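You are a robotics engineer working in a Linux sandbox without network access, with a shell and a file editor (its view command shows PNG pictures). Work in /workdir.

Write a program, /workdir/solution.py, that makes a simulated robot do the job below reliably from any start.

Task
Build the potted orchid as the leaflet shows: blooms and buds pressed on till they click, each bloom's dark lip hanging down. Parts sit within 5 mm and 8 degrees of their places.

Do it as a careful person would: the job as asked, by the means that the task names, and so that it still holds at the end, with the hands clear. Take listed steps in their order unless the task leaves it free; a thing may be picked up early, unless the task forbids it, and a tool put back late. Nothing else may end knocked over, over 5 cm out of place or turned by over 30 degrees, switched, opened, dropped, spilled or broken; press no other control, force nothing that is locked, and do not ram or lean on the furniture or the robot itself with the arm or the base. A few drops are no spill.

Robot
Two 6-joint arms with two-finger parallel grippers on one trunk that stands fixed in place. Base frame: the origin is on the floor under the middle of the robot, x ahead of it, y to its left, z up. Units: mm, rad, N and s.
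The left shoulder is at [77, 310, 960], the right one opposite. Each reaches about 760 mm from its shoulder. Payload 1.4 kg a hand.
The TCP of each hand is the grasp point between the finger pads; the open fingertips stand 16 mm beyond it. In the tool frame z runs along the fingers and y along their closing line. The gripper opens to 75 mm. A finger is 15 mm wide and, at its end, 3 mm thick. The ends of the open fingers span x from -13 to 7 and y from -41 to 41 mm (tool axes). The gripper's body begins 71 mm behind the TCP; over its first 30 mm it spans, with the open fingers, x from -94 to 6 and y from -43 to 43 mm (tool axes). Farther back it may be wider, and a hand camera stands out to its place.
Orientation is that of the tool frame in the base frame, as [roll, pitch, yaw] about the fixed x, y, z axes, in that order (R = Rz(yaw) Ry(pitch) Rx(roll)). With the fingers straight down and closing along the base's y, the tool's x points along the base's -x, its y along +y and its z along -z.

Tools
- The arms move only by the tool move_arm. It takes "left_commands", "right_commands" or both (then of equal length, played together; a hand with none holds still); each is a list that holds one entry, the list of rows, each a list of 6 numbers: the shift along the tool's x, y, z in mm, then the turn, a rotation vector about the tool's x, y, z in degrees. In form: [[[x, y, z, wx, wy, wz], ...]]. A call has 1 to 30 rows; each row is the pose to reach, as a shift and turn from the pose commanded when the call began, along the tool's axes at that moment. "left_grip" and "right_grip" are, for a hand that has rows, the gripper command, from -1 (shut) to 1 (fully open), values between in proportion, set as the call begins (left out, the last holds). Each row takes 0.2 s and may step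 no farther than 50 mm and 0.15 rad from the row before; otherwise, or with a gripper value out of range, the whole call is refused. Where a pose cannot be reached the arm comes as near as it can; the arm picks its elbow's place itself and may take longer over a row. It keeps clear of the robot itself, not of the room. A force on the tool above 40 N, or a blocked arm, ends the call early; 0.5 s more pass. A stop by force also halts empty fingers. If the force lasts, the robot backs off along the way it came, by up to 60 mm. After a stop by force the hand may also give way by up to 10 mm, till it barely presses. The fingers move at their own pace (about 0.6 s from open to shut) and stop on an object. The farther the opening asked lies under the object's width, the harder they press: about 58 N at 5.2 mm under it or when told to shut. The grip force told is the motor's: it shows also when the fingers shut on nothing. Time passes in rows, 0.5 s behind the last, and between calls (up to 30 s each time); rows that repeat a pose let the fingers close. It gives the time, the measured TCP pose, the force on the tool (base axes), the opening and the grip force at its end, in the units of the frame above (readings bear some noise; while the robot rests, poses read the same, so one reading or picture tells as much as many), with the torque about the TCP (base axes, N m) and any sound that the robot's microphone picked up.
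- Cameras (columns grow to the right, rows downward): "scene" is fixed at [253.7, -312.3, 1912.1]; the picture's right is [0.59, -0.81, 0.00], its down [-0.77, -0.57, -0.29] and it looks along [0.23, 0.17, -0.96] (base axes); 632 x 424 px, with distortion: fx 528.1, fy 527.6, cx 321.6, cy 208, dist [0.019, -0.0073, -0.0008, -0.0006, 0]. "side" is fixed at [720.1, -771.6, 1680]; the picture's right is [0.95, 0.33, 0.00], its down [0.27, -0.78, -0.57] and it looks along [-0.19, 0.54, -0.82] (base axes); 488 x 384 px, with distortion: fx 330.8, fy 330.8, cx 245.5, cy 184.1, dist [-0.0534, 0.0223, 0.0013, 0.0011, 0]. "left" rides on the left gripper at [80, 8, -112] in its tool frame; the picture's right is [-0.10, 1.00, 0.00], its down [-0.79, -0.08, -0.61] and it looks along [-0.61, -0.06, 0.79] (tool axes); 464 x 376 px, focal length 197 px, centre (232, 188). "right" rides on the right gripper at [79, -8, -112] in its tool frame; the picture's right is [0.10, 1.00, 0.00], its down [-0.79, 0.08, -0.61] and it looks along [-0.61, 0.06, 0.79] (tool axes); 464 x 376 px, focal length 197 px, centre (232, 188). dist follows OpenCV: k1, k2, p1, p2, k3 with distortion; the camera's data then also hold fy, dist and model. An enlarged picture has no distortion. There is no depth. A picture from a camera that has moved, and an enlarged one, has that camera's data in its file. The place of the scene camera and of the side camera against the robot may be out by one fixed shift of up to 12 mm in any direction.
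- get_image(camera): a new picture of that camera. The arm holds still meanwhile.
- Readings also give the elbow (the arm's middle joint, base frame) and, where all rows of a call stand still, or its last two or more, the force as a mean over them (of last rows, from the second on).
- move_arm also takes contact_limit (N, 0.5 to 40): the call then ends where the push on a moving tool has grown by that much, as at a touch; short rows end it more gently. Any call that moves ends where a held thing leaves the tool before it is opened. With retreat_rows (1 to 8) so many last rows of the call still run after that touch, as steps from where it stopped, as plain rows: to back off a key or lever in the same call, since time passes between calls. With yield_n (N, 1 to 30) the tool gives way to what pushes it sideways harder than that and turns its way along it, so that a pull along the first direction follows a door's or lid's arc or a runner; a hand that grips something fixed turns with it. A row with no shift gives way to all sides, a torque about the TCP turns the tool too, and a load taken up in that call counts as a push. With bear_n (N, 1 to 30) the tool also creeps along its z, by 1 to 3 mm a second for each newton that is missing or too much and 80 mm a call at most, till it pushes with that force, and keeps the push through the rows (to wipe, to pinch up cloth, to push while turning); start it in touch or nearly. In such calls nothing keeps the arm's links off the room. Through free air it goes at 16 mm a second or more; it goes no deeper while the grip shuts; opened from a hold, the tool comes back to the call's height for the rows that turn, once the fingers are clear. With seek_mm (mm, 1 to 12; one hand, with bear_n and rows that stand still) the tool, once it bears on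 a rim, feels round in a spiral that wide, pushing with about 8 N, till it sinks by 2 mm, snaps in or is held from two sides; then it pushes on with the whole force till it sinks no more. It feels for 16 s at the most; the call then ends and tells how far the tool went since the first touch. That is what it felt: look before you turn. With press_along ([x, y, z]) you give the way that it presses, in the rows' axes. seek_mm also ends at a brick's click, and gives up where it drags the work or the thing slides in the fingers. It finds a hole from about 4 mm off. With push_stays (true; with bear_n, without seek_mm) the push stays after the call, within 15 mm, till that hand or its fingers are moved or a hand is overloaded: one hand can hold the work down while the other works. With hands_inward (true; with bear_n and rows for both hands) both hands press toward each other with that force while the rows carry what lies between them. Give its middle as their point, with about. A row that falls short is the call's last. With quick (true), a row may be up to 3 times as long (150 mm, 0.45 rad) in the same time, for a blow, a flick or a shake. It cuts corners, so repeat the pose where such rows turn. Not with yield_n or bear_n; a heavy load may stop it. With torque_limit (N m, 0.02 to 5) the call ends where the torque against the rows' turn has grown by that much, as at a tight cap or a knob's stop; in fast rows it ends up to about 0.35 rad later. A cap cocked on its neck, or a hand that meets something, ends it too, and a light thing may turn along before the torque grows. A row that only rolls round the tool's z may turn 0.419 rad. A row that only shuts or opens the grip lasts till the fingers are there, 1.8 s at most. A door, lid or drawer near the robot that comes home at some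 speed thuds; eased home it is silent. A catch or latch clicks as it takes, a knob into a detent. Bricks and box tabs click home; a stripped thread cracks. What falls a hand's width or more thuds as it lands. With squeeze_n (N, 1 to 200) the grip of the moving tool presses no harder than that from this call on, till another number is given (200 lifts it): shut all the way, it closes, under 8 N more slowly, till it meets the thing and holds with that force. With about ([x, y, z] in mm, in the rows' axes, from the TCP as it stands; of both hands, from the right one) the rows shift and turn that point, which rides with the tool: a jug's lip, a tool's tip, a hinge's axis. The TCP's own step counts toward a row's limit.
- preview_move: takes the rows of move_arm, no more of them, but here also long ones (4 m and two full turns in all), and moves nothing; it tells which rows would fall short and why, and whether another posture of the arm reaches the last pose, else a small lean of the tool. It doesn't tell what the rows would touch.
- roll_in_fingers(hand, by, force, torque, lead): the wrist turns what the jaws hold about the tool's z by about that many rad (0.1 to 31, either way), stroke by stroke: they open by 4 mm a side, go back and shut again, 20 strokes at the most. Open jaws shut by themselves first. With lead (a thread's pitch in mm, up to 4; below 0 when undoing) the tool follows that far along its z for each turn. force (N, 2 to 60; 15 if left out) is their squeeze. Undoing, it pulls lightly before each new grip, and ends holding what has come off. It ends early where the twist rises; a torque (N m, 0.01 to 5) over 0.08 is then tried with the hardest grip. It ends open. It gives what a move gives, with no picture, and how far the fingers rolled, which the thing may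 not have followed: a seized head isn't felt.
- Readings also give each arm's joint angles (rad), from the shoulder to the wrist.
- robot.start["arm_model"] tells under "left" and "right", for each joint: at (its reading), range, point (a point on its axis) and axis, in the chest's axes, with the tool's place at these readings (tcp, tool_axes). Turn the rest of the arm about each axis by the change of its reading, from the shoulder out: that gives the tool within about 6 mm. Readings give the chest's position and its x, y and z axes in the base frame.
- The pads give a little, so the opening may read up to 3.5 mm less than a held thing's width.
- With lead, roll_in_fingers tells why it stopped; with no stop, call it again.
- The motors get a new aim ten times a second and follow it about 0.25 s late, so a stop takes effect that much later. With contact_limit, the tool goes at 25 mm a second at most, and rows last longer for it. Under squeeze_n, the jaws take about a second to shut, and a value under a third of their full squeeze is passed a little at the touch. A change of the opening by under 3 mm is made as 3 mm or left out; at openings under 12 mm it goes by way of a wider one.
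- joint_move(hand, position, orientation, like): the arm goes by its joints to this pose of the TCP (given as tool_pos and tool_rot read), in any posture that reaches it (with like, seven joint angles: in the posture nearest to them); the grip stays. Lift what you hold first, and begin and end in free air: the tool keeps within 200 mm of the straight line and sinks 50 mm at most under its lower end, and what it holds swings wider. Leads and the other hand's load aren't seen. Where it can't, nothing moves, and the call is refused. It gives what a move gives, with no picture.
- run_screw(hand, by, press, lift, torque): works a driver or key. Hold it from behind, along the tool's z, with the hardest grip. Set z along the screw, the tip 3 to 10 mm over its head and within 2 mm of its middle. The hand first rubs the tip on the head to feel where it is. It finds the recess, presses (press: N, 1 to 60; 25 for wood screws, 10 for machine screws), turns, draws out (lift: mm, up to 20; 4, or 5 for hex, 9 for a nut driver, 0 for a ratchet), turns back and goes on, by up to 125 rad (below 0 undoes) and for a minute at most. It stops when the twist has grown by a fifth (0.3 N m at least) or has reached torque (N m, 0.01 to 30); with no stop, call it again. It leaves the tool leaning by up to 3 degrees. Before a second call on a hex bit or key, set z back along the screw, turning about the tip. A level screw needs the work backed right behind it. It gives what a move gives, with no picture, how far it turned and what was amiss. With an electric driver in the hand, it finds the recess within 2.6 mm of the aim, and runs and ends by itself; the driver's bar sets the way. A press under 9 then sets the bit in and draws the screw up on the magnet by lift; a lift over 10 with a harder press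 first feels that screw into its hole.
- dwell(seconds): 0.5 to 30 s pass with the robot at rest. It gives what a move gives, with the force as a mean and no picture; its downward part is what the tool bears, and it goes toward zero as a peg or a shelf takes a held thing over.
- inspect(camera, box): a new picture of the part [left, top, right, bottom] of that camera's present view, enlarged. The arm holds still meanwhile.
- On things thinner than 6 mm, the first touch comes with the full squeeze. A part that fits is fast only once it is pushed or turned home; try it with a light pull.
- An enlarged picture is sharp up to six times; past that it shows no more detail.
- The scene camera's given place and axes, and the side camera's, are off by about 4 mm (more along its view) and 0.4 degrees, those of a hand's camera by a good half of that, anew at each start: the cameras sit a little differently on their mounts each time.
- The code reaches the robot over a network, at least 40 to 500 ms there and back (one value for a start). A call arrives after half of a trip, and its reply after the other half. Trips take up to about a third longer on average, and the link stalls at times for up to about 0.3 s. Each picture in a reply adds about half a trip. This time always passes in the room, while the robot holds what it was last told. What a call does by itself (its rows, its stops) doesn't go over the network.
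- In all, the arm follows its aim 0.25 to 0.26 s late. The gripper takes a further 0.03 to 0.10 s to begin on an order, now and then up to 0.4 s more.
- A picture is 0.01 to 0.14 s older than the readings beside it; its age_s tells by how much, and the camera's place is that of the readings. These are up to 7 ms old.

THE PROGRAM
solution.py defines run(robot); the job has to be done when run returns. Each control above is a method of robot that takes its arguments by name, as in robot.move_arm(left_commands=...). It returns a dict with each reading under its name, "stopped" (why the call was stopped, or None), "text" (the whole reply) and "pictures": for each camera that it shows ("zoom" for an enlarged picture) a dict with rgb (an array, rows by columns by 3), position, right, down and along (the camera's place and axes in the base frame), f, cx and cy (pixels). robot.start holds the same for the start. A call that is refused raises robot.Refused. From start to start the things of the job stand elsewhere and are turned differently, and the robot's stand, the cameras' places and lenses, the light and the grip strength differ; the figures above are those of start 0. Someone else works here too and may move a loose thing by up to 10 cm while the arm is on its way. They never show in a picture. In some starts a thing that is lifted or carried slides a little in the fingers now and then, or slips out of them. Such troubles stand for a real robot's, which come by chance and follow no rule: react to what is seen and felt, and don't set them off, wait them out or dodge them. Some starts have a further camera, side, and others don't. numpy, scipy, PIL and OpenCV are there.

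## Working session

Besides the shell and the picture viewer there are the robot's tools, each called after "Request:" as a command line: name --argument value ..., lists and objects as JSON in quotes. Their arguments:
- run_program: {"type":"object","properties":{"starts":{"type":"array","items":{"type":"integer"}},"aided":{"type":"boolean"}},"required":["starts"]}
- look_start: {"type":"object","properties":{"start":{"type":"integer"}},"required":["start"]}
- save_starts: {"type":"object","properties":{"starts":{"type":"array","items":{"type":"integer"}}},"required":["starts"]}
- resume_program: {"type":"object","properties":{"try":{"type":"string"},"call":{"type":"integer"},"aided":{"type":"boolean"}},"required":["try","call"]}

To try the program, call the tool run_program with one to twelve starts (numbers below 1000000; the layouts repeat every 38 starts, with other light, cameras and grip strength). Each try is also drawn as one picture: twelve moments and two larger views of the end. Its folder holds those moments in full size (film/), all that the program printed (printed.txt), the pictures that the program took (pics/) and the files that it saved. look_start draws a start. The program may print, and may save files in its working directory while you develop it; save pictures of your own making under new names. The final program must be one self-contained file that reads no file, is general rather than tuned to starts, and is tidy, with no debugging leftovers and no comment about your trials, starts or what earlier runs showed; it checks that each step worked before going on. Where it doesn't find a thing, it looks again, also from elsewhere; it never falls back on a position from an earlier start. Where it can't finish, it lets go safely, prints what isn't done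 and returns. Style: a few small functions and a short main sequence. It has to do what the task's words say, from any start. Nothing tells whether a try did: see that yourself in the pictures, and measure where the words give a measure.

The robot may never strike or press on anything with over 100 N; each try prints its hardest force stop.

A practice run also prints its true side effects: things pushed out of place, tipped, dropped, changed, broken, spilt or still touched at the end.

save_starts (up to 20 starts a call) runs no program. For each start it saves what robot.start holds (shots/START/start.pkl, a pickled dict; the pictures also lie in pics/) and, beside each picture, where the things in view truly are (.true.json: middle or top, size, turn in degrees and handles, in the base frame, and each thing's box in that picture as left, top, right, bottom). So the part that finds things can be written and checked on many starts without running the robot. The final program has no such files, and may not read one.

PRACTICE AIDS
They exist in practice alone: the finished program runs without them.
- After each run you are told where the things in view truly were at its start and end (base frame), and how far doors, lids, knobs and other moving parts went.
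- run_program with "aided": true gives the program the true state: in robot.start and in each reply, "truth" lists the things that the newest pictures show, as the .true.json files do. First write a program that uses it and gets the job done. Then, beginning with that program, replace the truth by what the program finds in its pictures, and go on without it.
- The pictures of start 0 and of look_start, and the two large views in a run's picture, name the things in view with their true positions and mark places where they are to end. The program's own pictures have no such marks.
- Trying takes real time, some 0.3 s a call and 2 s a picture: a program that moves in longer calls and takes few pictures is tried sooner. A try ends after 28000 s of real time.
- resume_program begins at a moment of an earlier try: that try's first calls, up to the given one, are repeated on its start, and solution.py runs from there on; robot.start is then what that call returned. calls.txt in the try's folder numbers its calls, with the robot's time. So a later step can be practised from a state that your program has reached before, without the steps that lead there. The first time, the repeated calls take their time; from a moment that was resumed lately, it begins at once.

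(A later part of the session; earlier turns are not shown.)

```bash
cd /workdir && cat dev/src/h_plan.py
```

```text
# ---------------------------------------------------------------- where the parts belong

class Seat:
    """A part's pose in the part that takes it. It goes in by depth against that part's z; the hand may leave it short by slack."""

    def __init__(self, kind, base, T, depth, slack):
        self.kind, self.base, self.T, self.depth, self.slack = kind, base, T, depth, slack
        self.variants = np.array([T @ turn(Z, roll) for roll in range(0, 360, 20 if kind == "bud" else 360)])

    def offset(self, thing, base):
        """How far a thing is out of this seat: across (mm), along (mm) and in angle (degrees)."""
        T = inv(base.T) @ thing.T
        miss = T[:3, 3] - self.T[:3, 3]
        return np.hypot(*miss[:2]), miss[2], angle(T[:3, 2], Z) if self.kind == "bud" else gap(T, self.T)[1]


def leaflet_steps():
    """The seats in the leaflet's order: long leaves, short leaves, then each spike with its blooms and its bud."""
    seats = [Seat(kind, "pot", turn(Z, heading) @ shift(out, 0, SOIL - LEAF_DEPTH), LEAF_DEPTH, 2)
             for kind, heading, out in (("long leaf", 90, 34), ("long leaf", -90, 34), ("short leaf", 0, 28), ("short leaf", 180, 28))]
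    for spike, y in ("tall spike", 14), ("short spike", -14):
        seats.append(Seat(spike, "pot", frame(-X, -Y, (0, y, SOIL - SPIKE_DEPTH)), SPIKE_DEPTH, 2))
        seats += [Seat("bloom" if root else "bud", spike, shift(x, y, COLLAR), PEG_TIP - COLLAR, 4.2) for x, y, root in PEGS[spike]]
    return seats


LEAF_DEPTH, SPIKE_DEPTH = 22.0, 35.0
SEATS = leaflet_steps()


def finished_plant(T):
    """The pot at T and all parts as they will sit in it."""
    parts = [Thing("pot", T)]
    for seat in SEATS:
        parts.append(Thing(seat.kind, seat.T, next(part for part in parts if part.kind == seat.base)))
    return parts


# ---------------------------------------------------------------- choosing grasps and places

BACK_OFF = 40.0  # mm from which the fingers come straight to a grasp
LIFT = 35.0 * Z
HOVER = 20.0  # mm short of its hole at which a part is first looked at
PINCH_ROOM = 18.0  # mm by which the fingers open wider than what they pinch
WEAK = 2.6  # the cost from which a grasp will do for carrying, but not for pushing a part home
DIRECT, RELAYED = "direct", "relayed"
DETOUR = 1.6  # the cost of laying a thing down on its way
AWKWARD = 4.0  # the cost from which two hands are too cramped to work at one peg
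POT_ROOM = 14.0  # mm kept free beside the pot's way


def grip_sites(kind):
    """Where the fingers can hold a thing: middle, closing direction, width, and how much less it is liked."""
    if kind == "bloom":
        return [((0, 0, 13.5), (np.cos(a), np.sin(a), 0), 44.5, 0) for a in np.radians(range(0, 180, 10))]
    if kind == "bud":
        rolled = [(np.sin(a), np.cos(a), 0) for a in np.radians([0, 15, -15, 30, -30])]
        return [((0, 0, z), y, width, cost + abs(y[0])) for y in rolled for z, width, cost in ((17, 15.4, 0), (7, 10, 0.3))]
    if "leaf" in kind:
        rib, normal, half = BLADES[kind]
        return ([((x, 0, z), Y, 14, -x / 8) for x in (0, -2) for z in (33, 30, 27)] + [((0, 0, z), X, 5, 0.3) for z in (31, 28)]
                + [((-2, 0, 33), (-0.4 * roll, 1, roll), 14 + 11 * abs(roll), WEAK + abs(roll)) for roll in (0.25, -0.25, 0.45, -0.45)]
                + [(rib[i], Y + normal[i] * roll, 2 * half[i], WEAK + 5 * abs(roll)) for i, roll in ((5, 0), (6, 0), (7, 0), (6, 0.2), (6, -0.2))]
                + [(rib[i] + Y * side * (half[i] - 8), normal[i], 6, WEAK + i / 20) for i in (3, 5, 7) for side in (1, -1)])
    stem, sites = STEMS[kind], [((0, 39, 0), X, 10, 0.5)]
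    for i in range(8, 130, 8):
        across = np.cross(unit(stem[i + 1] - stem[i - 1]), Z)
        sites += [(stem[i], across * np.cos(a) + Z * np.sin(a), 6, abs(i - 45) / 60 + abs(a)) for a in np.radians([0, 20, -20, 40, -40])]
    return sites + [((x, y, 2), (np.cos(a), np.sin(a), 0), 9.5, np.hypot(x, y) / 150)
                    for x, y, _ in PEGS[kind] for a in np.radians(range(0, 180, 15))]


def between_pads(points, spare=1.5):
    """The opening at which the fingers meet some points (tool frame), if they come a little off."""
    x, y, z = points.T
    low, high, inner = (np.interp(spare - z, -FINGER[:, 0], FINGER[:, i]) for i in (1, 2, 3))
    return 2 * (np.abs(y) - inner)[(z < FINGER[0, 0] + spare) & (x > low - spare) & (x < high + spare)].max(initial=0)


class Grasps:
    """Tool poses in a thing's frame that hold it, with the fingers' width, their opening before and after, and a cost."""

    def __init__(self, kind):
        rows = [(frame(y, X if abs(y[0]) < 0.9 else Z, c) @ turn(Z, a) @ turn(X, flip) @ shift(-1.5, 0, -depth), w, cost + (depth > 8) * 0.3)
                for c, y, w, cost in grip_sites(kind) for a in range(0, 360, 6) for flip in (90, -90) for depth in (11.5, 7)]
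        T, width, cost = (np.array(v) for v in zip(*rows))
        tree, keep = cKDTree(MODELS[kind].skin(1.2)), np.flatnonzero((np.abs(T[:, 2, 2]) > 0.45) | (kind not in STEMS))
        for back, wider, least in (0, 1, -0.6), (0, 15, 2.5), (12, 15, 2.5), (25, 15, 2.5):
            parts = np.array_split(keep, len(keep) // 1000 + 1)
            keep = np.concatenate([k[gap_to(tree, carry(T[k] @ shift(z=-back), hand_balls(width[k] + wider)), 3).min(1) > least] for k in parts])
        if "leaf" in kind:
            keep = [k for k in keep if cost[k] >= WEAK or between_pads(apply(inv(T[k]), tree.data)) < width[k] + 0.8]
        self.T, self.width, self.cost = T[keep], width[keep], cost[keep]
        self.opening, self.release = self.width + 15, np.maximum(self.width + 9, 14)
        if kind == "bloom":
            self.cost += np.arccos(-self.T[:, 2, 2].clip(-1, 1))


grasps_of = functools.lru_cache(None)(Grasps)


class Station:
    """Poses, any of which will do, at which a hand takes or leaves a thing; the way out from there, and the obstacles.

    pinches tells for each arm how its partner could pinch the thing home meanwhile: costs and the room that the partner takes.
    """

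    def __init__(self, poses, away, space, firm=False, pinches=None):
        self.poses, self.away, self.space, self.firm, self.pinches = np.reshape(poses, (-1, 4, 4)), away, space, firm, pinches
        self.known = {}

    def crowding(self, arm, poses, openings):
        """For tool poses there: a cost for lack of room, infinite where the hand can't come and go."""
        keys = [(arm, T.tobytes(), opening) for T, opening in zip(poses, openings)]
        new = [i for i, key in enumerate(keys) if key not in self.known]
        if new:
            self.known.update(zip([keys[i] for i in new], self.measure(arm, poses[new], openings[new])))
        return np.array([self.known[key] for key in keys])

    def measure(self, arm, poses, openings):
        cost = self.partnering(arm, poses, openings) if self.pinches else np.zeros(len(poses))
        left = np.flatnonzero(np.isfinite(cost))
        for out, back, least in (0, 0, -2.6), (0, BACK_OFF, 4), (1, 0, 2), (0, 4, 0), (0, 18, 1.5), (0.5, 0, 1):
            if len(left) and (self.away.any() or not out):
                room = self.space.room(arm, shift(*out * self.away) @ poses[left] @ shift(z=-back), openings[left], enough=least + 4)
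                cost[left] += np.where(room > least, (least + 4 - room) / 8, np.inf)
                left = left[room > least]
        for pivot in (-7, 7) if self.firm and len(left) else ():
            room = self.space.room(arm, poses[left] @ shift(z=9) @ turn(Y, pivot) @ shift(z=-9), openings[left], enough=0)
            cost[left] += np.clip(-1 - room, 0, 4) / 2.5
        return cost

    def partnering(self, arm, poses, openings):
        balls, cost = arm.balls(arm.kin.inverse(poses)[0], openings - 10), np.full(len(poses), np.inf)
        for effort, partner in self.pinches[arm]:
            left = np.flatnonzero(cost > effort / 3)
            left = left[partner.clearance(balls[left, :2 * len(FINGER_BALLS):3], 2, False) > 1.5]
            room = partner.clearance(balls[left], 6, False)
            cost[left] = np.minimum(cost[left], np.where(room > 1.5, effort / 3 + (6 - room) / 8, np.inf))
        return cost


def swept(cell, arm, P, opening):
    """An arm that comes straight to a tool pose, as an obstacle."""
    qs = arm.joints(P @ np.array([shift(z=-back) for back in (0, BACK_OFF / 2, BACK_OFF)]))
    return Space(cell.table, [], np.concatenate(arm.balls(qs, opening)), berth=0)


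def seat_station(cell, seat, plant):
    """Where a hand leaves a part in its seat, on a plant built so far; on a peg, if it can be, with room for the other hand to pinch."""
    base, short, space, pinches = next(part for part in plant if part.kind == seat.base), seat.slack / 2, Space(cell.table, plant), {}
    if seat.base != "pot":
        poses, cost = clear_pinches(cell.table, seat.kind, base.T @ seat.T, plant)
        for arm in cell.arms:
            costs = rank_pinches(arm, seat.kind, poses, cost, space, 100)
            pinches[cell.other(arm)] = [(costs[k], swept(cell, arm, poses[k], pinch_opening(seat.kind))) for k in some_of(costs / 2, 20, cell.rng)]
    for partners in pinches, None:
        station = Station(base.T @ shift(z=short) @ seat.variants, base.T[:3, 2] * (seat.depth - short + HOVER), space, True, partners)
        if not partners or easiest(cell.arms, seat.kind, goal=station) < AWKWARD:
            return station


def strain(arm, poses):
    """For tool poses: a cost for being near the end of the arm's reach, infinite beyond, or near where it had a setback."""
    qs, margin = arm.kin.inverse(poses)
    cost = 6 * np.maximum(0.3 - margin, 0) + sum(1.5 * np.maximum(1 - travel(qs, q) / 300, 0) for q in arm.setbacks)
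    return np.where(margin > 0.05, cost, np.inf).reshape(poses.shape[:-2])


def rank(arm, cost, stops, wanted=1):
    """Costs of options that each take the hand to some stops (station, tool poses, openings), the cheapest few at least."""
    cost = cost + sum(strain(arm, poses) for _, poses, _ in stops)
    order, total = np.argsort(cost, kind="stable")[:np.isfinite(cost).sum()], np.full(len(cost), np.inf)
    for i in range(0, len(order), 100):
        part = order[i:i + 100]
        if (total < cost[part[0]] + 0.4).sum() >= wanted:
            break
        total[part] = cost[part]
        for station, poses, openings in stops:
            part = part[np.isfinite(total[part])]
            total[part] += station.crowding(arm, poses[part], np.broadcast_to(openings, len(cost))[part])
    return total


def rank_grasps(arm, kind, start=None, goal=None, wanted=1):
    """For each grasp, the cost of taking a thing at one station and of leaving it at another; either may be left out."""
    grasps, n = grasps_of(kind), len(goal.poses) if goal else 1
    k = np.tile(np.arange(len(grasps.T)), n)
    stops = [(goal, (goal.poses[:, None] @ grasps.T).reshape(-1, 4, 4), grasps.release[k])] if goal else []
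    stops += [(start, start.poses @ grasps.T[k], grasps.opening[k])] if start else []
    cost = np.where((grasps.cost >= WEAK) & bool(goal and goal.firm), np.inf, grasps.cost)
    return rank(arm, cost[k], stops, wanted).reshape(n, -1).min(0)


def cheapest(arms, costs):
    """Cost, arm and number of the best option, given a function that tells an arm's costs."""
    options = [(np.r_[costs(arm), np.inf], arm) for arm in arms]
    return min(((cost.min(), arm, cost.argmin()) for cost, arm in options), key=lambda option: option[0])


def easiest(arms, kind, start=None, goal=None):
    return min(rank_grasps(arm, kind, start, goal).min() for arm in arms)


def some_of(costs, n, rng):
    """The numbers of up to n finite costs, mostly of the cheapest."""
    return np.argsort(costs + rng.exponential(0.7, len(costs)))[:min(n, np.isfinite(costs).sum())]


def beside_hand(cell, kind, local, width, costs):
    """The costs of grasps, with more for coming near a hand that holds the thing at local, and then opens and draws back."""
    grasps, k, total = grasps_of(kind), some_of(costs, 250, cell.rng), np.full(len(costs), np.inf)
    giver = carry(np.array([shift(z=-back) for back in (0, 0, 15, 30)]), hand_balls(width + np.array([0, 15, 15, 15])))
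    space = Space(cell.table, [], giver.reshape(-1, 4), berth=0)
    total[k] = costs[k] + 1 + (local @ grasps.T[k])[:, 2, 2]
    for back in 0, 20, 40:
        k = k[np.isfinite(total[k])]
        room = space.clearance(carry(local @ grasps.T[k] @ shift(z=-back), hand_balls(grasps.opening[k])), 12, False)
        total[k] += np.where(room > 3, (12 - room) / 12, np.inf)
    return total


def rank_relays(cell, arm, kind, start, goal):
    """For some grasps, the cost of taking a thing at one station and of handing it over for the other hand to leave at another."""
    grasps, first = grasps_of(kind), rank_grasps(arm, kind, start, wanted=400)
    second, total = rank_grasps(cell.other(arm), kind, goal=goal, wanted=100), np.full(len(first), np.inf)
    for k in some_of(first / 3, 30, cell.rng):
        total[k] = first[k] / 2 + beside_hand(cell, kind, inv(grasps.T[k]), grasps.width[k], second).min()
    return total


def best_grasp(cell, thing, goal, arms=None, relayed=False):
    start, ranking = Station(thing.T, LIFT * thing.loose, cell.space(without=[thing])), functools.partial(rank_relays, cell) if relayed else rank_grasps
    return cheapest(arms or cell.arms, lambda arm: ranking(arm, thing.kind, start, goal))


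def find_meeting(cell, giver, goal):
    """A tool pose in mid-air at which the other hand can take over what a hand holds, and its grasp, which suits a goal."""
    thing, taker, space, grasps = giver.held, cell.other(giver), cell.space(), grasps_of(giver.held.kind)
    costs = beside_hand(cell, thing.kind, thing.local, giver.width, rank_grasps(taker, thing.kind, goal=goal, wanted=300))
    ks, poses = some_of(2 * costs, 25, cell.rng), np.tile(np.eye(4), (12000, 1, 1))
    poses[:, :3, :3] = Rotation.random(len(poses), cell.rng).as_matrix()
    poses[:, :3, 3] = cell.rng.uniform((cell.table[0, 0] + 80, -300, TABLE + 80), (600, 300, TABLE + 400), (len(poses), 3))
    poses = poses[np.isfinite(strain(giver, poses))]
    cost = costs[ks] + (strain(giver, poses) + poses[:, 2, 3] / 300)[:, None] + strain(taker, poses[:, None] @ thing.local @ grasps.T[ks])
    best = np.argsort(cost.min(1, initial=np.inf))[:400]
    for i in best[space.room(giver, poses[best], giver.width, giver.load, 25) >= 25]:
        if np.isfinite(cost[i]).any():
            k, backs = ks[cost[i].argmin()], np.array([shift(z=-back) for back in (0, 40, 80)])
            coming, giving = poses[i] @ thing.local @ grasps.T[k] @ backs, Space(cell.table, [], giver.balls(giver.joints(poses[i]))[0], berth=0)
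            if min(space.room(giver, poses[i] @ backs, giver.width).min(), space.room(taker, coming, grasps.opening[k]).min(),
                   4 * giving.room(taker, coming, grasps.opening[k]).min()) > 11:
                return poses[i], k
    raise Trouble(f"the hands can't pass a {thing.kind} on")


def resting_places(cell, thing, up, shunned=np.zeros((0, 3))):
    """Poses in which a thing could be laid down that way up, clear of all else and of some shunned points. Small things may lie on boards."""
    others = [t for t in cell.things if t is not thing and t.kind not in ("leaflet", "pad") + FIXTURES * (thing.kind in FLOWERS)]
    tree = cKDTree(np.concatenate([t.skin for t in others] + [shunned])[:, :2])
    paper = cKDTree(cell.all("leaflet")[0].skin)
    rng, low, high = cell.rng, cell.table[0] + 40, (700, cell.table[1, 1] - 40)
    poses = np.array([shift(*rng.uniform(low, high), 0) @ level(up, rng.uniform(0, 360)) @ shift(*-thing.model.middle) for _ in range(8000)])
    points = apply(poses, thing.model.skin(9))
    points[..., 2] += TABLE - points[..., 2].min()
    free = inside(cell.table, points).min(1) > 25
    if "spike" not in thing.kind:
        free &= ground(cell.things, points, 6).max(1) == ground(cell.things, points, -6).min(1)
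    free[free] = tree.query(points[free][..., :2], distance_upper_bound=20)[0].min(1) > 18
    free[free] = paper.query(points[free], distance_upper_bound=50)[0].min(1) > 45
    return np.array([settle(thing.kind, T, cell.things) for T in poses[free][:2500]]).reshape(-1, 4, 4)


def handiness(places, kind, costs, rng):
    """For resting poses of one tilt: how well some arms get there with the grasps that have a finite cost for them (0: not at all)."""
    grasps, total = grasps_of(kind), np.zeros(len(places))
    for arm in costs if len(places) else ():
        which = np.flatnonzero(np.isfinite(costs[arm]))
        balls = carry(places[0] @ grasps.T[which], hand_balls(grasps.opening[which]))
        which = which[(balls[..., 2] - balls[..., 3]).min(1, initial=FAR) > apply(places[0], MODELS[kind].vertices)[:, 2].min() - 2]
        if len(which):
            which = which[some_of(costs[arm][which], 70, rng)]
            total += np.exp(-costs[arm][which] - 2 * strain(arm, places[:, None] @ grasps.T[which])).sum(1)
    return total


def find_stopover(cell, thing, goal, shunned=np.zeros((0, 3)), future=()):
    """A station to lay a thing down at, and the cost of going on to a goal by way of it. future: parts to come.

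    If there is none to go on from, it is one where an arm that suits the goal, or else any, can take the thing easily.
    """
    kind, now, later = thing.kind, cell.space(without=[thing]), cell.space(without=[thing], more=future)
    start, places = Station(thing.T, LIFT, now), {}
    onward, anyhow = {arm: rank_grasps(arm, kind, goal=goal, wanted=300) for arm in cell.arms}, dict.fromkeys(cell.arms, grasps_of(kind).cost)
    nearer = {arm: anyhow[arm] for arm in cell.arms if np.isfinite(onward[arm]).any()}
    for aim, takers in (goal, onward), (None, nearer), (None, anyhow):
        for up in dict.fromkeys([tuple(LAID[kind]), tuple(min(RESTS[kind], key=lambda up: angle(up, thing.T[2, :3])))]):
            if up not in places:
                poses = resting_places(cell, thing, up, np.concatenate([shunned] + [part.skin for part in future]))
                places[up] = poses, handiness(poses, kind, {arm: rank_grasps(arm, kind, start, wanted=300) for arm in cell.arms}, cell.rng)
            poses, there = places[up]
            score, options = np.minimum(there, 0.3) * np.sqrt(handiness(poses, kind, takers, cell.rng)), []
            for T in poses[some_of(np.where(score > 0, -4 * np.log(score + 1e-30), np.inf), 30, cell.rng)]:
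                if len(options) < 4:
                    stopover = Station(T, LIFT, now)
                    cost = easiest(takers, kind, Station(T, LIFT, later), aim) + easiest(cell.arms, kind, start, stopover) / 2
                    options += [(cost + max(1 - inside(cell.table, T[:3, 3]) / 130, 0), stopover)] if cost < np.inf else []
            if options:
                cost, stopover = min(options, key=lambda option: option[0])
                return cost if aim else 20.0 if takers is nearer else 40.0, stopover
    return np.inf, None


def choose_way(cell, things, goal, detour):
    """One of some things, rather a left one, and its way to a goal: direct, relayed by the other hand, or over a stopover."""
    def best():
        return min(options, key=lambda option: option[0] - option[1].middle[1] / 300)

    kind, options = things[0].kind, [(best_grasp(cell, thing, goal)[0], thing, DIRECT) for thing in things]
    fair = easiest(cell.arms, kind, goal=goal) + detour + 0.5
    if best()[0] > fair and kind not in FLOWERS:
        options += [(best_grasp(cell, thing, goal, relayed=True)[0], thing, RELAYED) for thing in things]
    for thing in sorted(things, key=lambda thing: best_grasp(cell, thing, None)[0] - thing.middle[1] / 300)[:3] if best()[0] > fair else ():
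        cost, stopover = find_stopover(cell, thing, goal)
        options.insert(0, (cost + detour, thing, stopover))
        if best()[0] < fair + 2:
            break
    return best()[1:]


def find_spare_place(cell, arm):
    """A resting pose for what a hand holds, however it holds it."""
    thing, space, options = arm.held, cell.space(), []
    for up in RESTS[thing.kind]:
        places = resting_places(cell, thing, up)
        poses = shift(z=LIFT[2]) @ places @ inv(thing.local)
        room = space.room(arm, poses, arm.width + 20, enough=LIFT[2])
        cost = strain(arm, poses) - room / 8 + angle(up, LAID[thing.kind]) / 60 - np.minimum(inside(cell.table, places[:, :3, 3]), 120) / 60
        options += [(c, T) for c, T in zip(cost[room > 5], places[room > 5])]
    if not options:
        raise Trouble(f"there is no room to lay down a {thing.kind}")
    return min(options, key=lambda option: option[0])[1]


@functools.lru_cache(None)
def pinch_poses(kind):
    """Tool poses, in the frame of a bloom or bud on its peg, with a finger before it and one behind the peg; their costs and span."""
    top = MODELS[kind].vertices[:, 2].max() + 2
    rows = [(shift(z=top / 2 - 3.5) @ turn(Z, heading) @ turn(X, 90 + tilt) @ turn(Z, roll) @ shift(z=tilt / 20 - 11) @ turn(Z, flip) @ shift(-1.5),
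             tilt / 12 + abs(roll) / 10) for heading in range(0, 360, 5) for tilt in (0, 7, 14) for roll in (0, -7, 7) for flip in (0, 180)]
    return *(np.array(v) for v in zip(*rows)), top + 7


def pinch_opening(kind):
    return pinch_poses(kind)[2] + PINCH_ROOM


def clear_pinches(table, kind, T, rest):
    """The pinches of a part seated at T that keep the hand off the rest of the plant, and their costs."""
    poses, cost, span = pinch_poses(kind)
    poses, space = T @ poses, Space(table, rest)
    keep = np.flatnonzero(poses[:, 2, 2] < 0.2)
    for wider, back, least in (3, 0, -1), (PINCH_ROOM, 0, 1.5), (PINCH_ROOM, 16, 1.5), (PINCH_ROOM, 32, 2):
        keep = keep[space.clearance(carry(poses[keep] @ shift(z=-back), hand_balls(span + wider)), 3, False) > least] if len(keep) else keep
    return poses[keep], cost[keep]


def rank_pinches(arm, kind, poses, cost, space, wanted=1):
    return rank(arm, cost, [(Station(poses, 0 * Z, space), poses, pinch_opening(kind))], wanted)


def pot_path(start, end):
    """Poses on the pot's way to its place; the last stretch goes straight toward the robot."""
    before = shift(np.clip(start[0, 3] - end[0, 3], 0, 25)) @ end
    legs = [(A, B, int(max(np.array(gap(A, B)) / (5, 3))) + 1) for A, B in ((start, before), (before, end))]
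    return np.array([between(A, B, (i + 1) / n) for A, B, n in legs for i in range(n)])


def pot_track(start, end):
    """Points that the pot's sides sweep over on its way."""
    sides = [apply(turn(Z, a), box([50.5], np.linspace(-50.5, 50.5, 15), [0])) for a in range(0, 360, 90)]
    return apply(pot_path(start, end), np.concatenate(sides)).reshape(-1, 3)


def in_track(thing, track):
    return cKDTree(track[:, :2]).query(apply(thing.T, thing.model.skin(5))[:, :2], distance_upper_bound=POT_ROOM)[0].min() < POT_ROOM


def choose_pot_place(cell):
    """Where the pot can be dragged to so that the arms reach its slots from above and pinch every peg, with few things in the way."""
    plant = finished_plant(shift(z=TABLE))
    needs = [clear_pinches(cell.table, part.kind, part.T, plant[:i]) for i, part in enumerate(plant) if part.kind in FLOWERS]
    needs.append((np.array([shift(-24, 0, TABLE + SOIL + 20) @ turn(Y, 180) @ turn(Z, roll) for roll in (0, 180)]), 0))
    nearest = max([apply(rack.T, rack.model.vertices)[:, 0].max() for rack in cell.all("rack")] + [cell.table[0, 0] + 120]) + 58
    near = [t for t in cell.things if t.loose and np.linalg.norm(t.middle - cell.pot.middle) < 350 + t.model.radius]

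    @functools.lru_cache(None)
    def reach(x, y, yaw):
        T = shift(x, y) @ turn(Z, yaw)
        return min(max((arm.kin.inverse(T @ poses)[1] - 0.03 * cost).max() for arm in cell.arms) for poses, cost in needs)

    def merit(x, y, yaw):
        track = pot_track(cell.pot.T, shift(x, y, TABLE) @ turn(Z, yaw))
        if (ground(cell.things, track, 4) > TABLE).any():
            return -1
        effort = sum(0.02 + 0.04 * ("spike" in t.kind) for t in near if in_track(t, track)) + abs(y - cell.pot.T[1, 3]) / 8e3 + abs(yaw) / 1e3
        effort += np.interp(y, (-75, -30, 0), (0, 0.05, 0.15))
        return min(reach(x, y, yaw - 2.5), reach(x, y, yaw + 2.5), 0.2) - effort

    x, y, yaw = max(box(max(nearest, 430) + np.arange(0, 60, 18), range(-165, 166, 15), range(-10, 11, 5)), key=lambda place: merit(*place))
    return shift(x, y, TABLE) @ turn(Z, yaw)
```

```bash
cd /workdir && cat dev/src/d_find.py && cat dev/ed.py && cat dev/hook.py | head -80
```

```text
# ---------------------------------------------------------------- finding the things on the table

def leaning(*degrees):
    return [np.array([-np.sin(a), 0, np.cos(a)]) for a in np.radians(degrees)]


RESTS = {  # the ways in which a thing can lie: which of its own directions is up
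    "long leaf": leaning(3, 10, 18, 28) + [(0, 0.98, 0.18), (0, -0.98, 0.18), (0.21, 0, -0.98)],
    "short leaf": leaning(3, 12, 27, 42) + [(0.08, 0.99, 0.13), (0.08, -0.99, 0.13), (0.55, 0, -0.83)],
    "bloom": [Z, (0, 0.1, -1)] + [(0.57 * np.cos(a), 0.57 * np.sin(a), 0.82) for a in np.radians(range(30, 360, 60))],
    "bud": [(0.985, 0, 0.17), Z], "tall spike": [Z, -Z], "short spike": [Z, -Z]}
LAID = {"long leaf": leaning(18)[0], "short leaf": leaning(27)[0], **{kind: RESTS[kind][0] for kind in ("bloom", "bud", *STEMS)}}
COUNTS = {"pot": 1, "rack": 1, "board": 2, "pad": 2, "bloom": 11, "bud": 2, "long leaf": 2, "short leaf": 2, "tall spike": 1, "short spike": 1}
SEARCH = {  # for each colour: the least area of a patch (mm2), pixels per mm and step (degrees) of the search
    "soil": (2500, 0.5, 6), "wood": (3000, 0.25, 4), "petal": (250, 0.9, 15), "stem": (150, 0.4, 4), "leaf": (80, 0.5, 10), "bud": (80, 1.2, 20)}
FIXTURES, FLOWERS = ("rack", "board", "pad"), ("bloom", "bud")


class Thing:
    """Something with a pose. It moves with its parent, which is the part that it sits in or the arm that holds it."""

    def __init__(self, kind, local, parent=None):
        self.kind, self.model, self.local, self.parent, self.clicked = kind, MODELS[kind], local, parent, False

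    @property
    def T(self):
        return self.parent.T @ self.local if self.parent else self.local

    @T.setter
    def T(self, T):
        self.local = inv(self.parent.T) @ T if self.parent else T

    def attach(self, parent):
        T, self.parent = self.T, parent
        self.T = T

    @property
    def loose(self):
        return self.kind in RESTS and self.parent is None

    @property
    def middle(self):
        return apply(self.T, self.model.middle)

    @property
    def skin(self):
        return apply(self.T, self.model.skin(self.model.spacing))


def level(up, yaw=0.0):
    """The turn that brings a thing's own direction up to the vertical."""
    up = unit(up)
    return turn(Z, yaw) @ (turn(np.cross(up, Z), angle(up, Z)) if up[2] > -0.9999 else turn(Y, 180))


def ground(things, points, margin=0.0):
    """The height of the table, or of what lies flat on it, under points."""
    height = np.full(points.shape[:-1], TABLE)
    for thing in things:
        if thing.kind in FIXTURES:
            size, local = thing.model.vertices.max(0), apply(inv(thing.T), points)
            over = (np.abs(local[..., 0]) < size[0] + margin) & (np.abs(local[..., 1]) < size[1] + margin)
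            height[over] = np.maximum(height[over], TABLE + size[2])
    return height


def settle(kind, T, things):
    """The pose lowered or raised until the thing rests on what is under it."""
    points = apply(T, MODELS[kind].vertices)
    if kind == "pot" or kind in FIXTURES:
        return shift(z=TABLE - T[2, 3]) @ T
    if "leaf" in kind and T[2, 2] > 0.995 and ground(things, T[None, :3, 3])[0] > TABLE + 14:
        return shift(z=TABLE + 3 - T[2, 3]) @ T
    if "leaf" in kind:
        points = points[points[:, 2] < points[:, 2].min() + 4]
        return shift(z=ground(things, points).min() - points[:, 2].min()) @ T
    if "spike" in kind:
        return shift(z=ground(things, points).max() - points[:, 2].min()) @ T
    return shift(z=ground(things, T[None, :3, 3])[0] - points[:, 2].min()) @ T


def along_sight(view, kind, T, things):
    """The resting pose that looks the same from this camera."""
    for _ in range(3):
        middle = apply(T, MODELS[kind].middle)
        T = shift(*view.at_height(view.project(middle), apply(settle(kind, T, things), MODELS[kind].middle)[2]) - middle) @ T
    return T


def guesses(view, kinds, point, reach):
    """Resting poses near a point, best first, by how much of a colour their silhouettes explain."""
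    colour = MODELS[kinds[0]].colours[0]
    density, step = SEARCH[colour][1:]
    radius = max(MODELS[k].radius for k in kinds) + 6
    wide, stencil = view.crop(point, radius + reach, density), view.crop(point, radius, density)
    evidence = np.where(wide.hidden, 0, 2 * wide.colour(colour) - 0.9).astype(np.float32)
    if colour == "wood":
        evidence[(evidence < 0) & ((np.ptp(wide.rgb, axis=2) > 0.2) | (wide.rgb.mean(2) > 1.4))] = 0
    mark = {"soil": "slot", "petal": "lip"}.get(colour)
    marked = mark and np.where(wide.hidden, 0, 2 * wide.colour(mark) - 0.9).astype(np.float32)
    found = []
    for kind in kinds:
        model = MODELS[kind]
        for up in RESTS.get(kind, [Z]):
            best = (-np.inf,)
            for yaw in range(0, 360 if kind in RESTS else 180, step):
                T = shift(*point) @ level(up, yaw) @ shift(*-model.middle)
                mask = stencil.paint(model, T, colour).astype(np.float32)
                score = cv2.matchTemplate(evidence, mask - 0.35 * (grow(mask, 2) - mask), cv2.TM_CCORR)
                if mark and up[2] > 0:
                    score += 4 * cv2.matchTemplate(marked, stencil.paint(model, T, mark).astype(np.float32), cv2.TM_CCORR)
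                if score.max() > best[0]:
                    pixel = np.unravel_index(score.argmax(), score.shape)[::-1] + stencil.project(point)
                    best = (score.max(), kind, shift(*wide.at_height(pixel, point[2]) - point) @ T)
            found.append(best)
    return sorted(found, key=lambda guess: -guess[0])


def blobs(view, colour, table):
    """Where on the table a colour is seen: area, middle and radius of each patch (mm), largest first."""
    mask = ((view.colour(colour) > 0.4) & ~view.hidden).astype(np.uint8)
    _, _, stats, centres = cv2.connectedComponentsWithStats(cv2.morphologyEx(mask, cv2.MORPH_CLOSE, np.ones((3, 3))))
    found = []
    for (x, y, w, h, area), centre in zip(stats[1:], centres[1:]):
        if area > 15 and view.ray(centre)[2] < -0.2:
            point = view.at_height((x + w / 2, y + h / 2), TABLE + (SOIL if colour == "soil" else 15))
            if inside(table, point) > (25 if colour == "wood" else -20):
                found.append((area / view.scale(point) ** 2, point, max(w, h) / 2 / view.scale(point)))
    return sorted(found, key=lambda blob: -blob[0])


def recognise(view, kinds, point, reach, things):
    """The thing of these kinds that lies near a point, and how well it matches (0 to 1)."""
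    ranked, options = guesses(view, kinds, point, reach), []
    for score, kind, T in ranked[:3]:
        if score > max(0.7 * ranked[0][0], 0):
            model, T = MODELS[kind], along_sight(view, kind, T, things)
            part = view.crop(apply(T, model.middle), model.radius + 15, 1 if kind in FIXTURES else 3)
            tilt = 5 if kind in RESTS and kind not in STEMS else 0.1
            prior = leeway(T, (8, 8, tilt / 2), (tilt, tilt, 10), model.middle)
            found, = fit([Estimate(model, T, prior, [part])], (8, 6, 4, 3, 3))
            odd = 0.85 if found.T[2, 2] < -0.5 else 1
            options.append((odd * (found.share + 0.2) * (1 + score / ranked[0][0]) / 2.4, Thing(kind, found.T)))
    return max(options, key=lambda option: option[0], default=(0, None))


def find_colour(view, colour, things, table):
    """Add the things of one colour that a view shows and that are still missing; they are then left out of the view."""
    tried = []
    while len(tried) < 8:
        kinds = [k for k, n in COUNTS.items() if MODELS[k].colours[0] == colour and sum(t.kind == k for t in things) < n]
        fresh = [(point, radius) for area, point, radius in blobs(view, colour, table)
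                 if area > SEARCH[colour][0] and all(np.linalg.norm(point - p) > 3 for p in tried)]
        if not fresh or not kinds:
            return
        point, radius = fresh[0]
        size = max(MODELS[k].radius for k in kinds)
        match, thing = recognise(view, kinds, point, np.clip(max(radius - 0.4 * size, size - radius), 10, 250), things)
        if match > 0.55:
            things.append(thing)
            view.hide(thing.model, thing.T, 1.5 * view.scale(point))
        else:
            tried.append(point)


def find_things(view, things, table):
    """Add what is missing from a list of things."""
    for thing in things:
        if thing.kind not in FIXTURES:
            view.hide(thing.model, thing.T, (15 if thing.kind == "leaflet" else 8 if thing.parent else 3) * view.scale(thing.middle))
    for colour in SEARCH:
        find_colour(view.copy() if colour == "wood" else view, colour, things, table)


def inside(table, points):
    """How far points lie inside the table's edges."""
    return np.minimum(points[..., :2] - table[0], table[1] - points[..., :2]).min(-1)


def find_table(view):
    """The table's corners (least and greatest x and y): a light top of known size that stands square to the robot."""
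    xs, ys = np.arange(150.0, 800, 2), np.arange(-760.0, 760, 2)
    pixels = view.project(box(xs, ys, [TABLE])).reshape(len(xs), len(ys), 2)
    grey = np.ma.masked_invalid(np.log(sample(cv2.GaussianBlur(view.rgb.mean(2), (0, 0), 1.5), pixels, np.nan) + 0.05))
    rise = np.ma.median((grey[4:] - grey[:-4])[:150, 150:-150], axis=1).filled(0)
    row = np.flatnonzero(rise >= min(0.3, 0.8 * rise.max()))[-1] + 1
    across = np.abs(np.ma.median((grey[:, 4:] - grey[:, :-4])[row + 10:], axis=0).filled(0))
    across = cv2.blur(across[None], (7, 1))[0]
    column = (across[:-TABLE_SIZE[1] // 2] + across[TABLE_SIZE[1] // 2:]).argmax() + 2
    return np.array([xs[row], ys[column]]) + [(0, 0), TABLE_SIZE]


def find_leaflet(view):
    """The leaflet's pose, by its fine print on a light ground."""
    part = view.crop(np.array([800, 0, 850.0]), 520, 0.9)
    grey = part.rgb.mean(2)
    paper = cv2.morphologyEx(grey, cv2.MORPH_CLOSE, np.ones((7, 7)))
    plain = np.ptp(part.rgb, axis=2) < 0.25 * paper
    ink = ((paper - grey > 0.1 * paper) & (paper > 0.7) & plain & ~part.hidden).astype(np.float32)
    printed = cv2.morphologyEx(ink, cv2.MORPH_CLOSE, np.ones((45, 45)))
    evidence = cv2.GaussianBlur(np.where(part.hidden, 0, 2 * printed - 0.6).astype(np.float32), (0, 0), 4)
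    face = np.array([(0.504 * h, y, 0.864 * h) for h in np.linspace(14, 283, 11) for y in np.linspace(-196, 196, 15)])
    best = np.array([780, 0, 0.0])
    for spans in ((240, 260, 48), (30, 36, 8), (8, 8, 2)):
        trials = best + box(*[np.linspace(-s, s, 15) for s in spans])
        turned = face[:, 0] + 1j * face[:, 1]
        flat = turned * np.exp(1j * np.radians(trials[:, 2:])) + trials[:, :1] + 1j * trials[:, 1:2]
        points = np.stack([flat.real, flat.imag, TABLE + face[:, 2] + 0 * flat.real], -1)
        best = trials[sample(evidence, part.project(points.reshape(-1, 3)).reshape(len(trials), -1, 2)).sum(1).argmax()]
    return Thing("leaflet", shift(best[0], best[1], TABLE) @ turn(Z, best[2]))
"""sub(file, old, new): exact unique replacement in dev/src"""
import glob
def sub(f,old,new):
    p=glob.glob('/workdir/dev/src/%s_*.py'%f)[0] if len(f)==1 else f
    s=open(p).read(); assert s.count(old)==1,(p,s.count(old),old[:60]); open(p,'w').write(s.replace(old,new))
def redef(f,name,new):
    """replace a top-level def/class, or a method (name with 4 leading blanks)"""
    import re
    p=glob.glob('/workdir/dev/src/%s_*.py'%f)[0]; s=open(p).read(); ind=name[:len(name)-len(name.lstrip())]
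    m=re.search(r'^%s(def|class) %s\b.*?(?=^\n*%s|\Z)'%(ind,name.strip(),r'\n(?=\S)' if not ind else r'\n(?= {0,4}\S)'),s,re.S|re.M); assert m,name
    if new: s=s[:m.start()]+new.strip('\n')+'\n'+s[m.end():]
    else: s=s[:m.start()]+s[m.end():].lstrip('\n')
    open(p,'w').write(s)


DEPTH=[0]
def brief(a):
    if isinstance(a,Arm): return a.side
    if isinstance(a,Thing): return '%s@%s'%(a.kind,a.middle.round().astype(int))
    if isinstance(a,Seat): return '#%d %s'%(SEATS.index(a),a.kind)
    if isinstance(a,(list,tuple)) and len(a)<4: return '['+','.join(filter(None,map(brief,a)))+']'
    if isinstance(a,(str,int,bool,np.integer,np.bool_)): return str(a)
    if isinstance(a,float): return '%.1f'%a
    if isinstance(a,np.ndarray) and a.shape==(4,4): return 'T%s'%a[:3,3].round()
    if isinstance(a,Station): return 'S%s'%a.poses[0,:3,3].round()
    return ''
def note(*a): print(' '*DEPTH[0]+'[%d|%d]'%(R[0].n,R[0].last['t']),*a)
def traced(name,result=False):
    f=globals()[name]
    @functools.wraps(f)
    def g(*a,**k):
        note(name,*filter(None,map(brief,a))); DEPTH[0]+=1; c=time.process_time()
        try:
            r=f(*a,**k)
            if result: note('->',brief(r),'cpu %.1f'%(time.process_time()-c))
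            return r
        except Trouble as e:
            if not getattr(e,'told',0): note('TROUBLE',e); e.told=1
            raise
        finally: DEPTH[0]-=1
    globals()[name]=g
for _n in 'calibrate place_pot make_room build_step review free_hands search sweep examine grasp check_hold lay_down move_aside drag_pot put_in regrip release hand_over ease_off'.split(): traced(_n)
for _n in 'choose_pot_place find_stopover find_meeting find_spare_place pinch check_seat watch'.split(): traced(_n,True)
_refine=refine; LAST=[None]
def refine(estimates):
    LAST[0]=_refine(estimates); return LAST[0]
_locate=locate
def locate(cell,things,views):
    before=[t.T for t in things]; name='f%04d'%R[0].n
    if KEEP:
        with open(name+'.pk','wb') as f: _P(f).dump(([(t.kind,t.T,brief(t.parent)) for t in cell.things],[cell.things.index(t) for t in things],[(np.clip(v.rgb*120,0,255).astype(np.uint8),v.f,v.centre,v.camera,v.depth.astype(np.float16),v.doubt) for v in views],[(a.T,a.width) for a in cell.arms]))
    ok=_locate(cell,things,views); es=cell.estimates(things,views)
    last=LAST[0] if len(LAST[0])==len(things) and ok and np.allclose(LAST[0][0].T,things[0].T) else fit(es,(3,))
    save_fit(last,name)
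    note('locate',ok,*['%s %.2f %s'%(t.kind,e.share,rel(b,t.T).round(1)) for t,e,b in zip(things,last,before)])
    return ok
KEEP=False
_offset=Seat.offset
def _off(s,thing,base):
    r=_offset(s,thing,base); note('   offset %.1f %.1f %.1fdeg'%r,rel(base.T@s.T,thing.T).round(1)); return r
Seat.offset=_off
_grip=Arm.grip
def _g(s,width,force=200):
    _grip(s,width,force)
    if not width: note('shut',s.side,force,'N width',s.width)
Arm.grip=_g
def _moved(name):
    f=getattr(Arm,name)
    def g(s,T,*a,**k):
        f(s,T,*a,**k); note(name,s.side,a[2:3] if name=='wiggle' else '','miss',(s.T[:3,3]-T[:3,3]).round(1),'%.1fdeg'%gap(s.T,T)[1],'F',R[0].last[s.side+'_contact_force'])
    setattr(Arm,name,g)
for _n in 'approach wiggle enter'.split(): _moved(_n)
_take=Arm.take
def _t(s,thing):
    _take(s,thing); note('take',s.side,thing.kind,'tcp in thing',inv(thing.local)[:3,3].round(1),'z',inv(thing.local)[:3,2],'y',inv(thing.local)[:3,1],'tilt %.0f'%angle(s.T[:3,2],-Z))
Arm.take=_t
_attempt=attempt
def attempt(cell,step,*details,**k):
    CELL[0]=cell; checkpoint(cell,'c_'+step.__name__+''.join('%02d'%SEATS.index(d) for d in details)+'b'*os.path.exists('c_review.pkl'))
    return _attempt(cell,step,*details,**k)
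CELL=[None]
def guarded(f,*a):
    try: f(*a)
    except Exception: print(traceback.format_exc()); say(traceback.format_exc()[-600:])
    say('done',len(CELL[0].done),'troubles',LIMIT['seen'],'calls',R[0].n,'t',R[0].last['t'],'pics',R[0].pics,'cpu',round(time.process_time()),'real',round(time.time()-T00))
_run=run
def run(robot): guarded(_run,Counted(robot))
LIMIT=dict(troubles=10,real=5400,seen=0)
_recover=free_hands
def free_hands(cell):
    LIMIT['seen']+=1
    if LIMIT['seen']>LIMIT['troubles']: checkpoint(cell,'c_end'); raise RuntimeError('too many troubles')
    _recover(cell)
```

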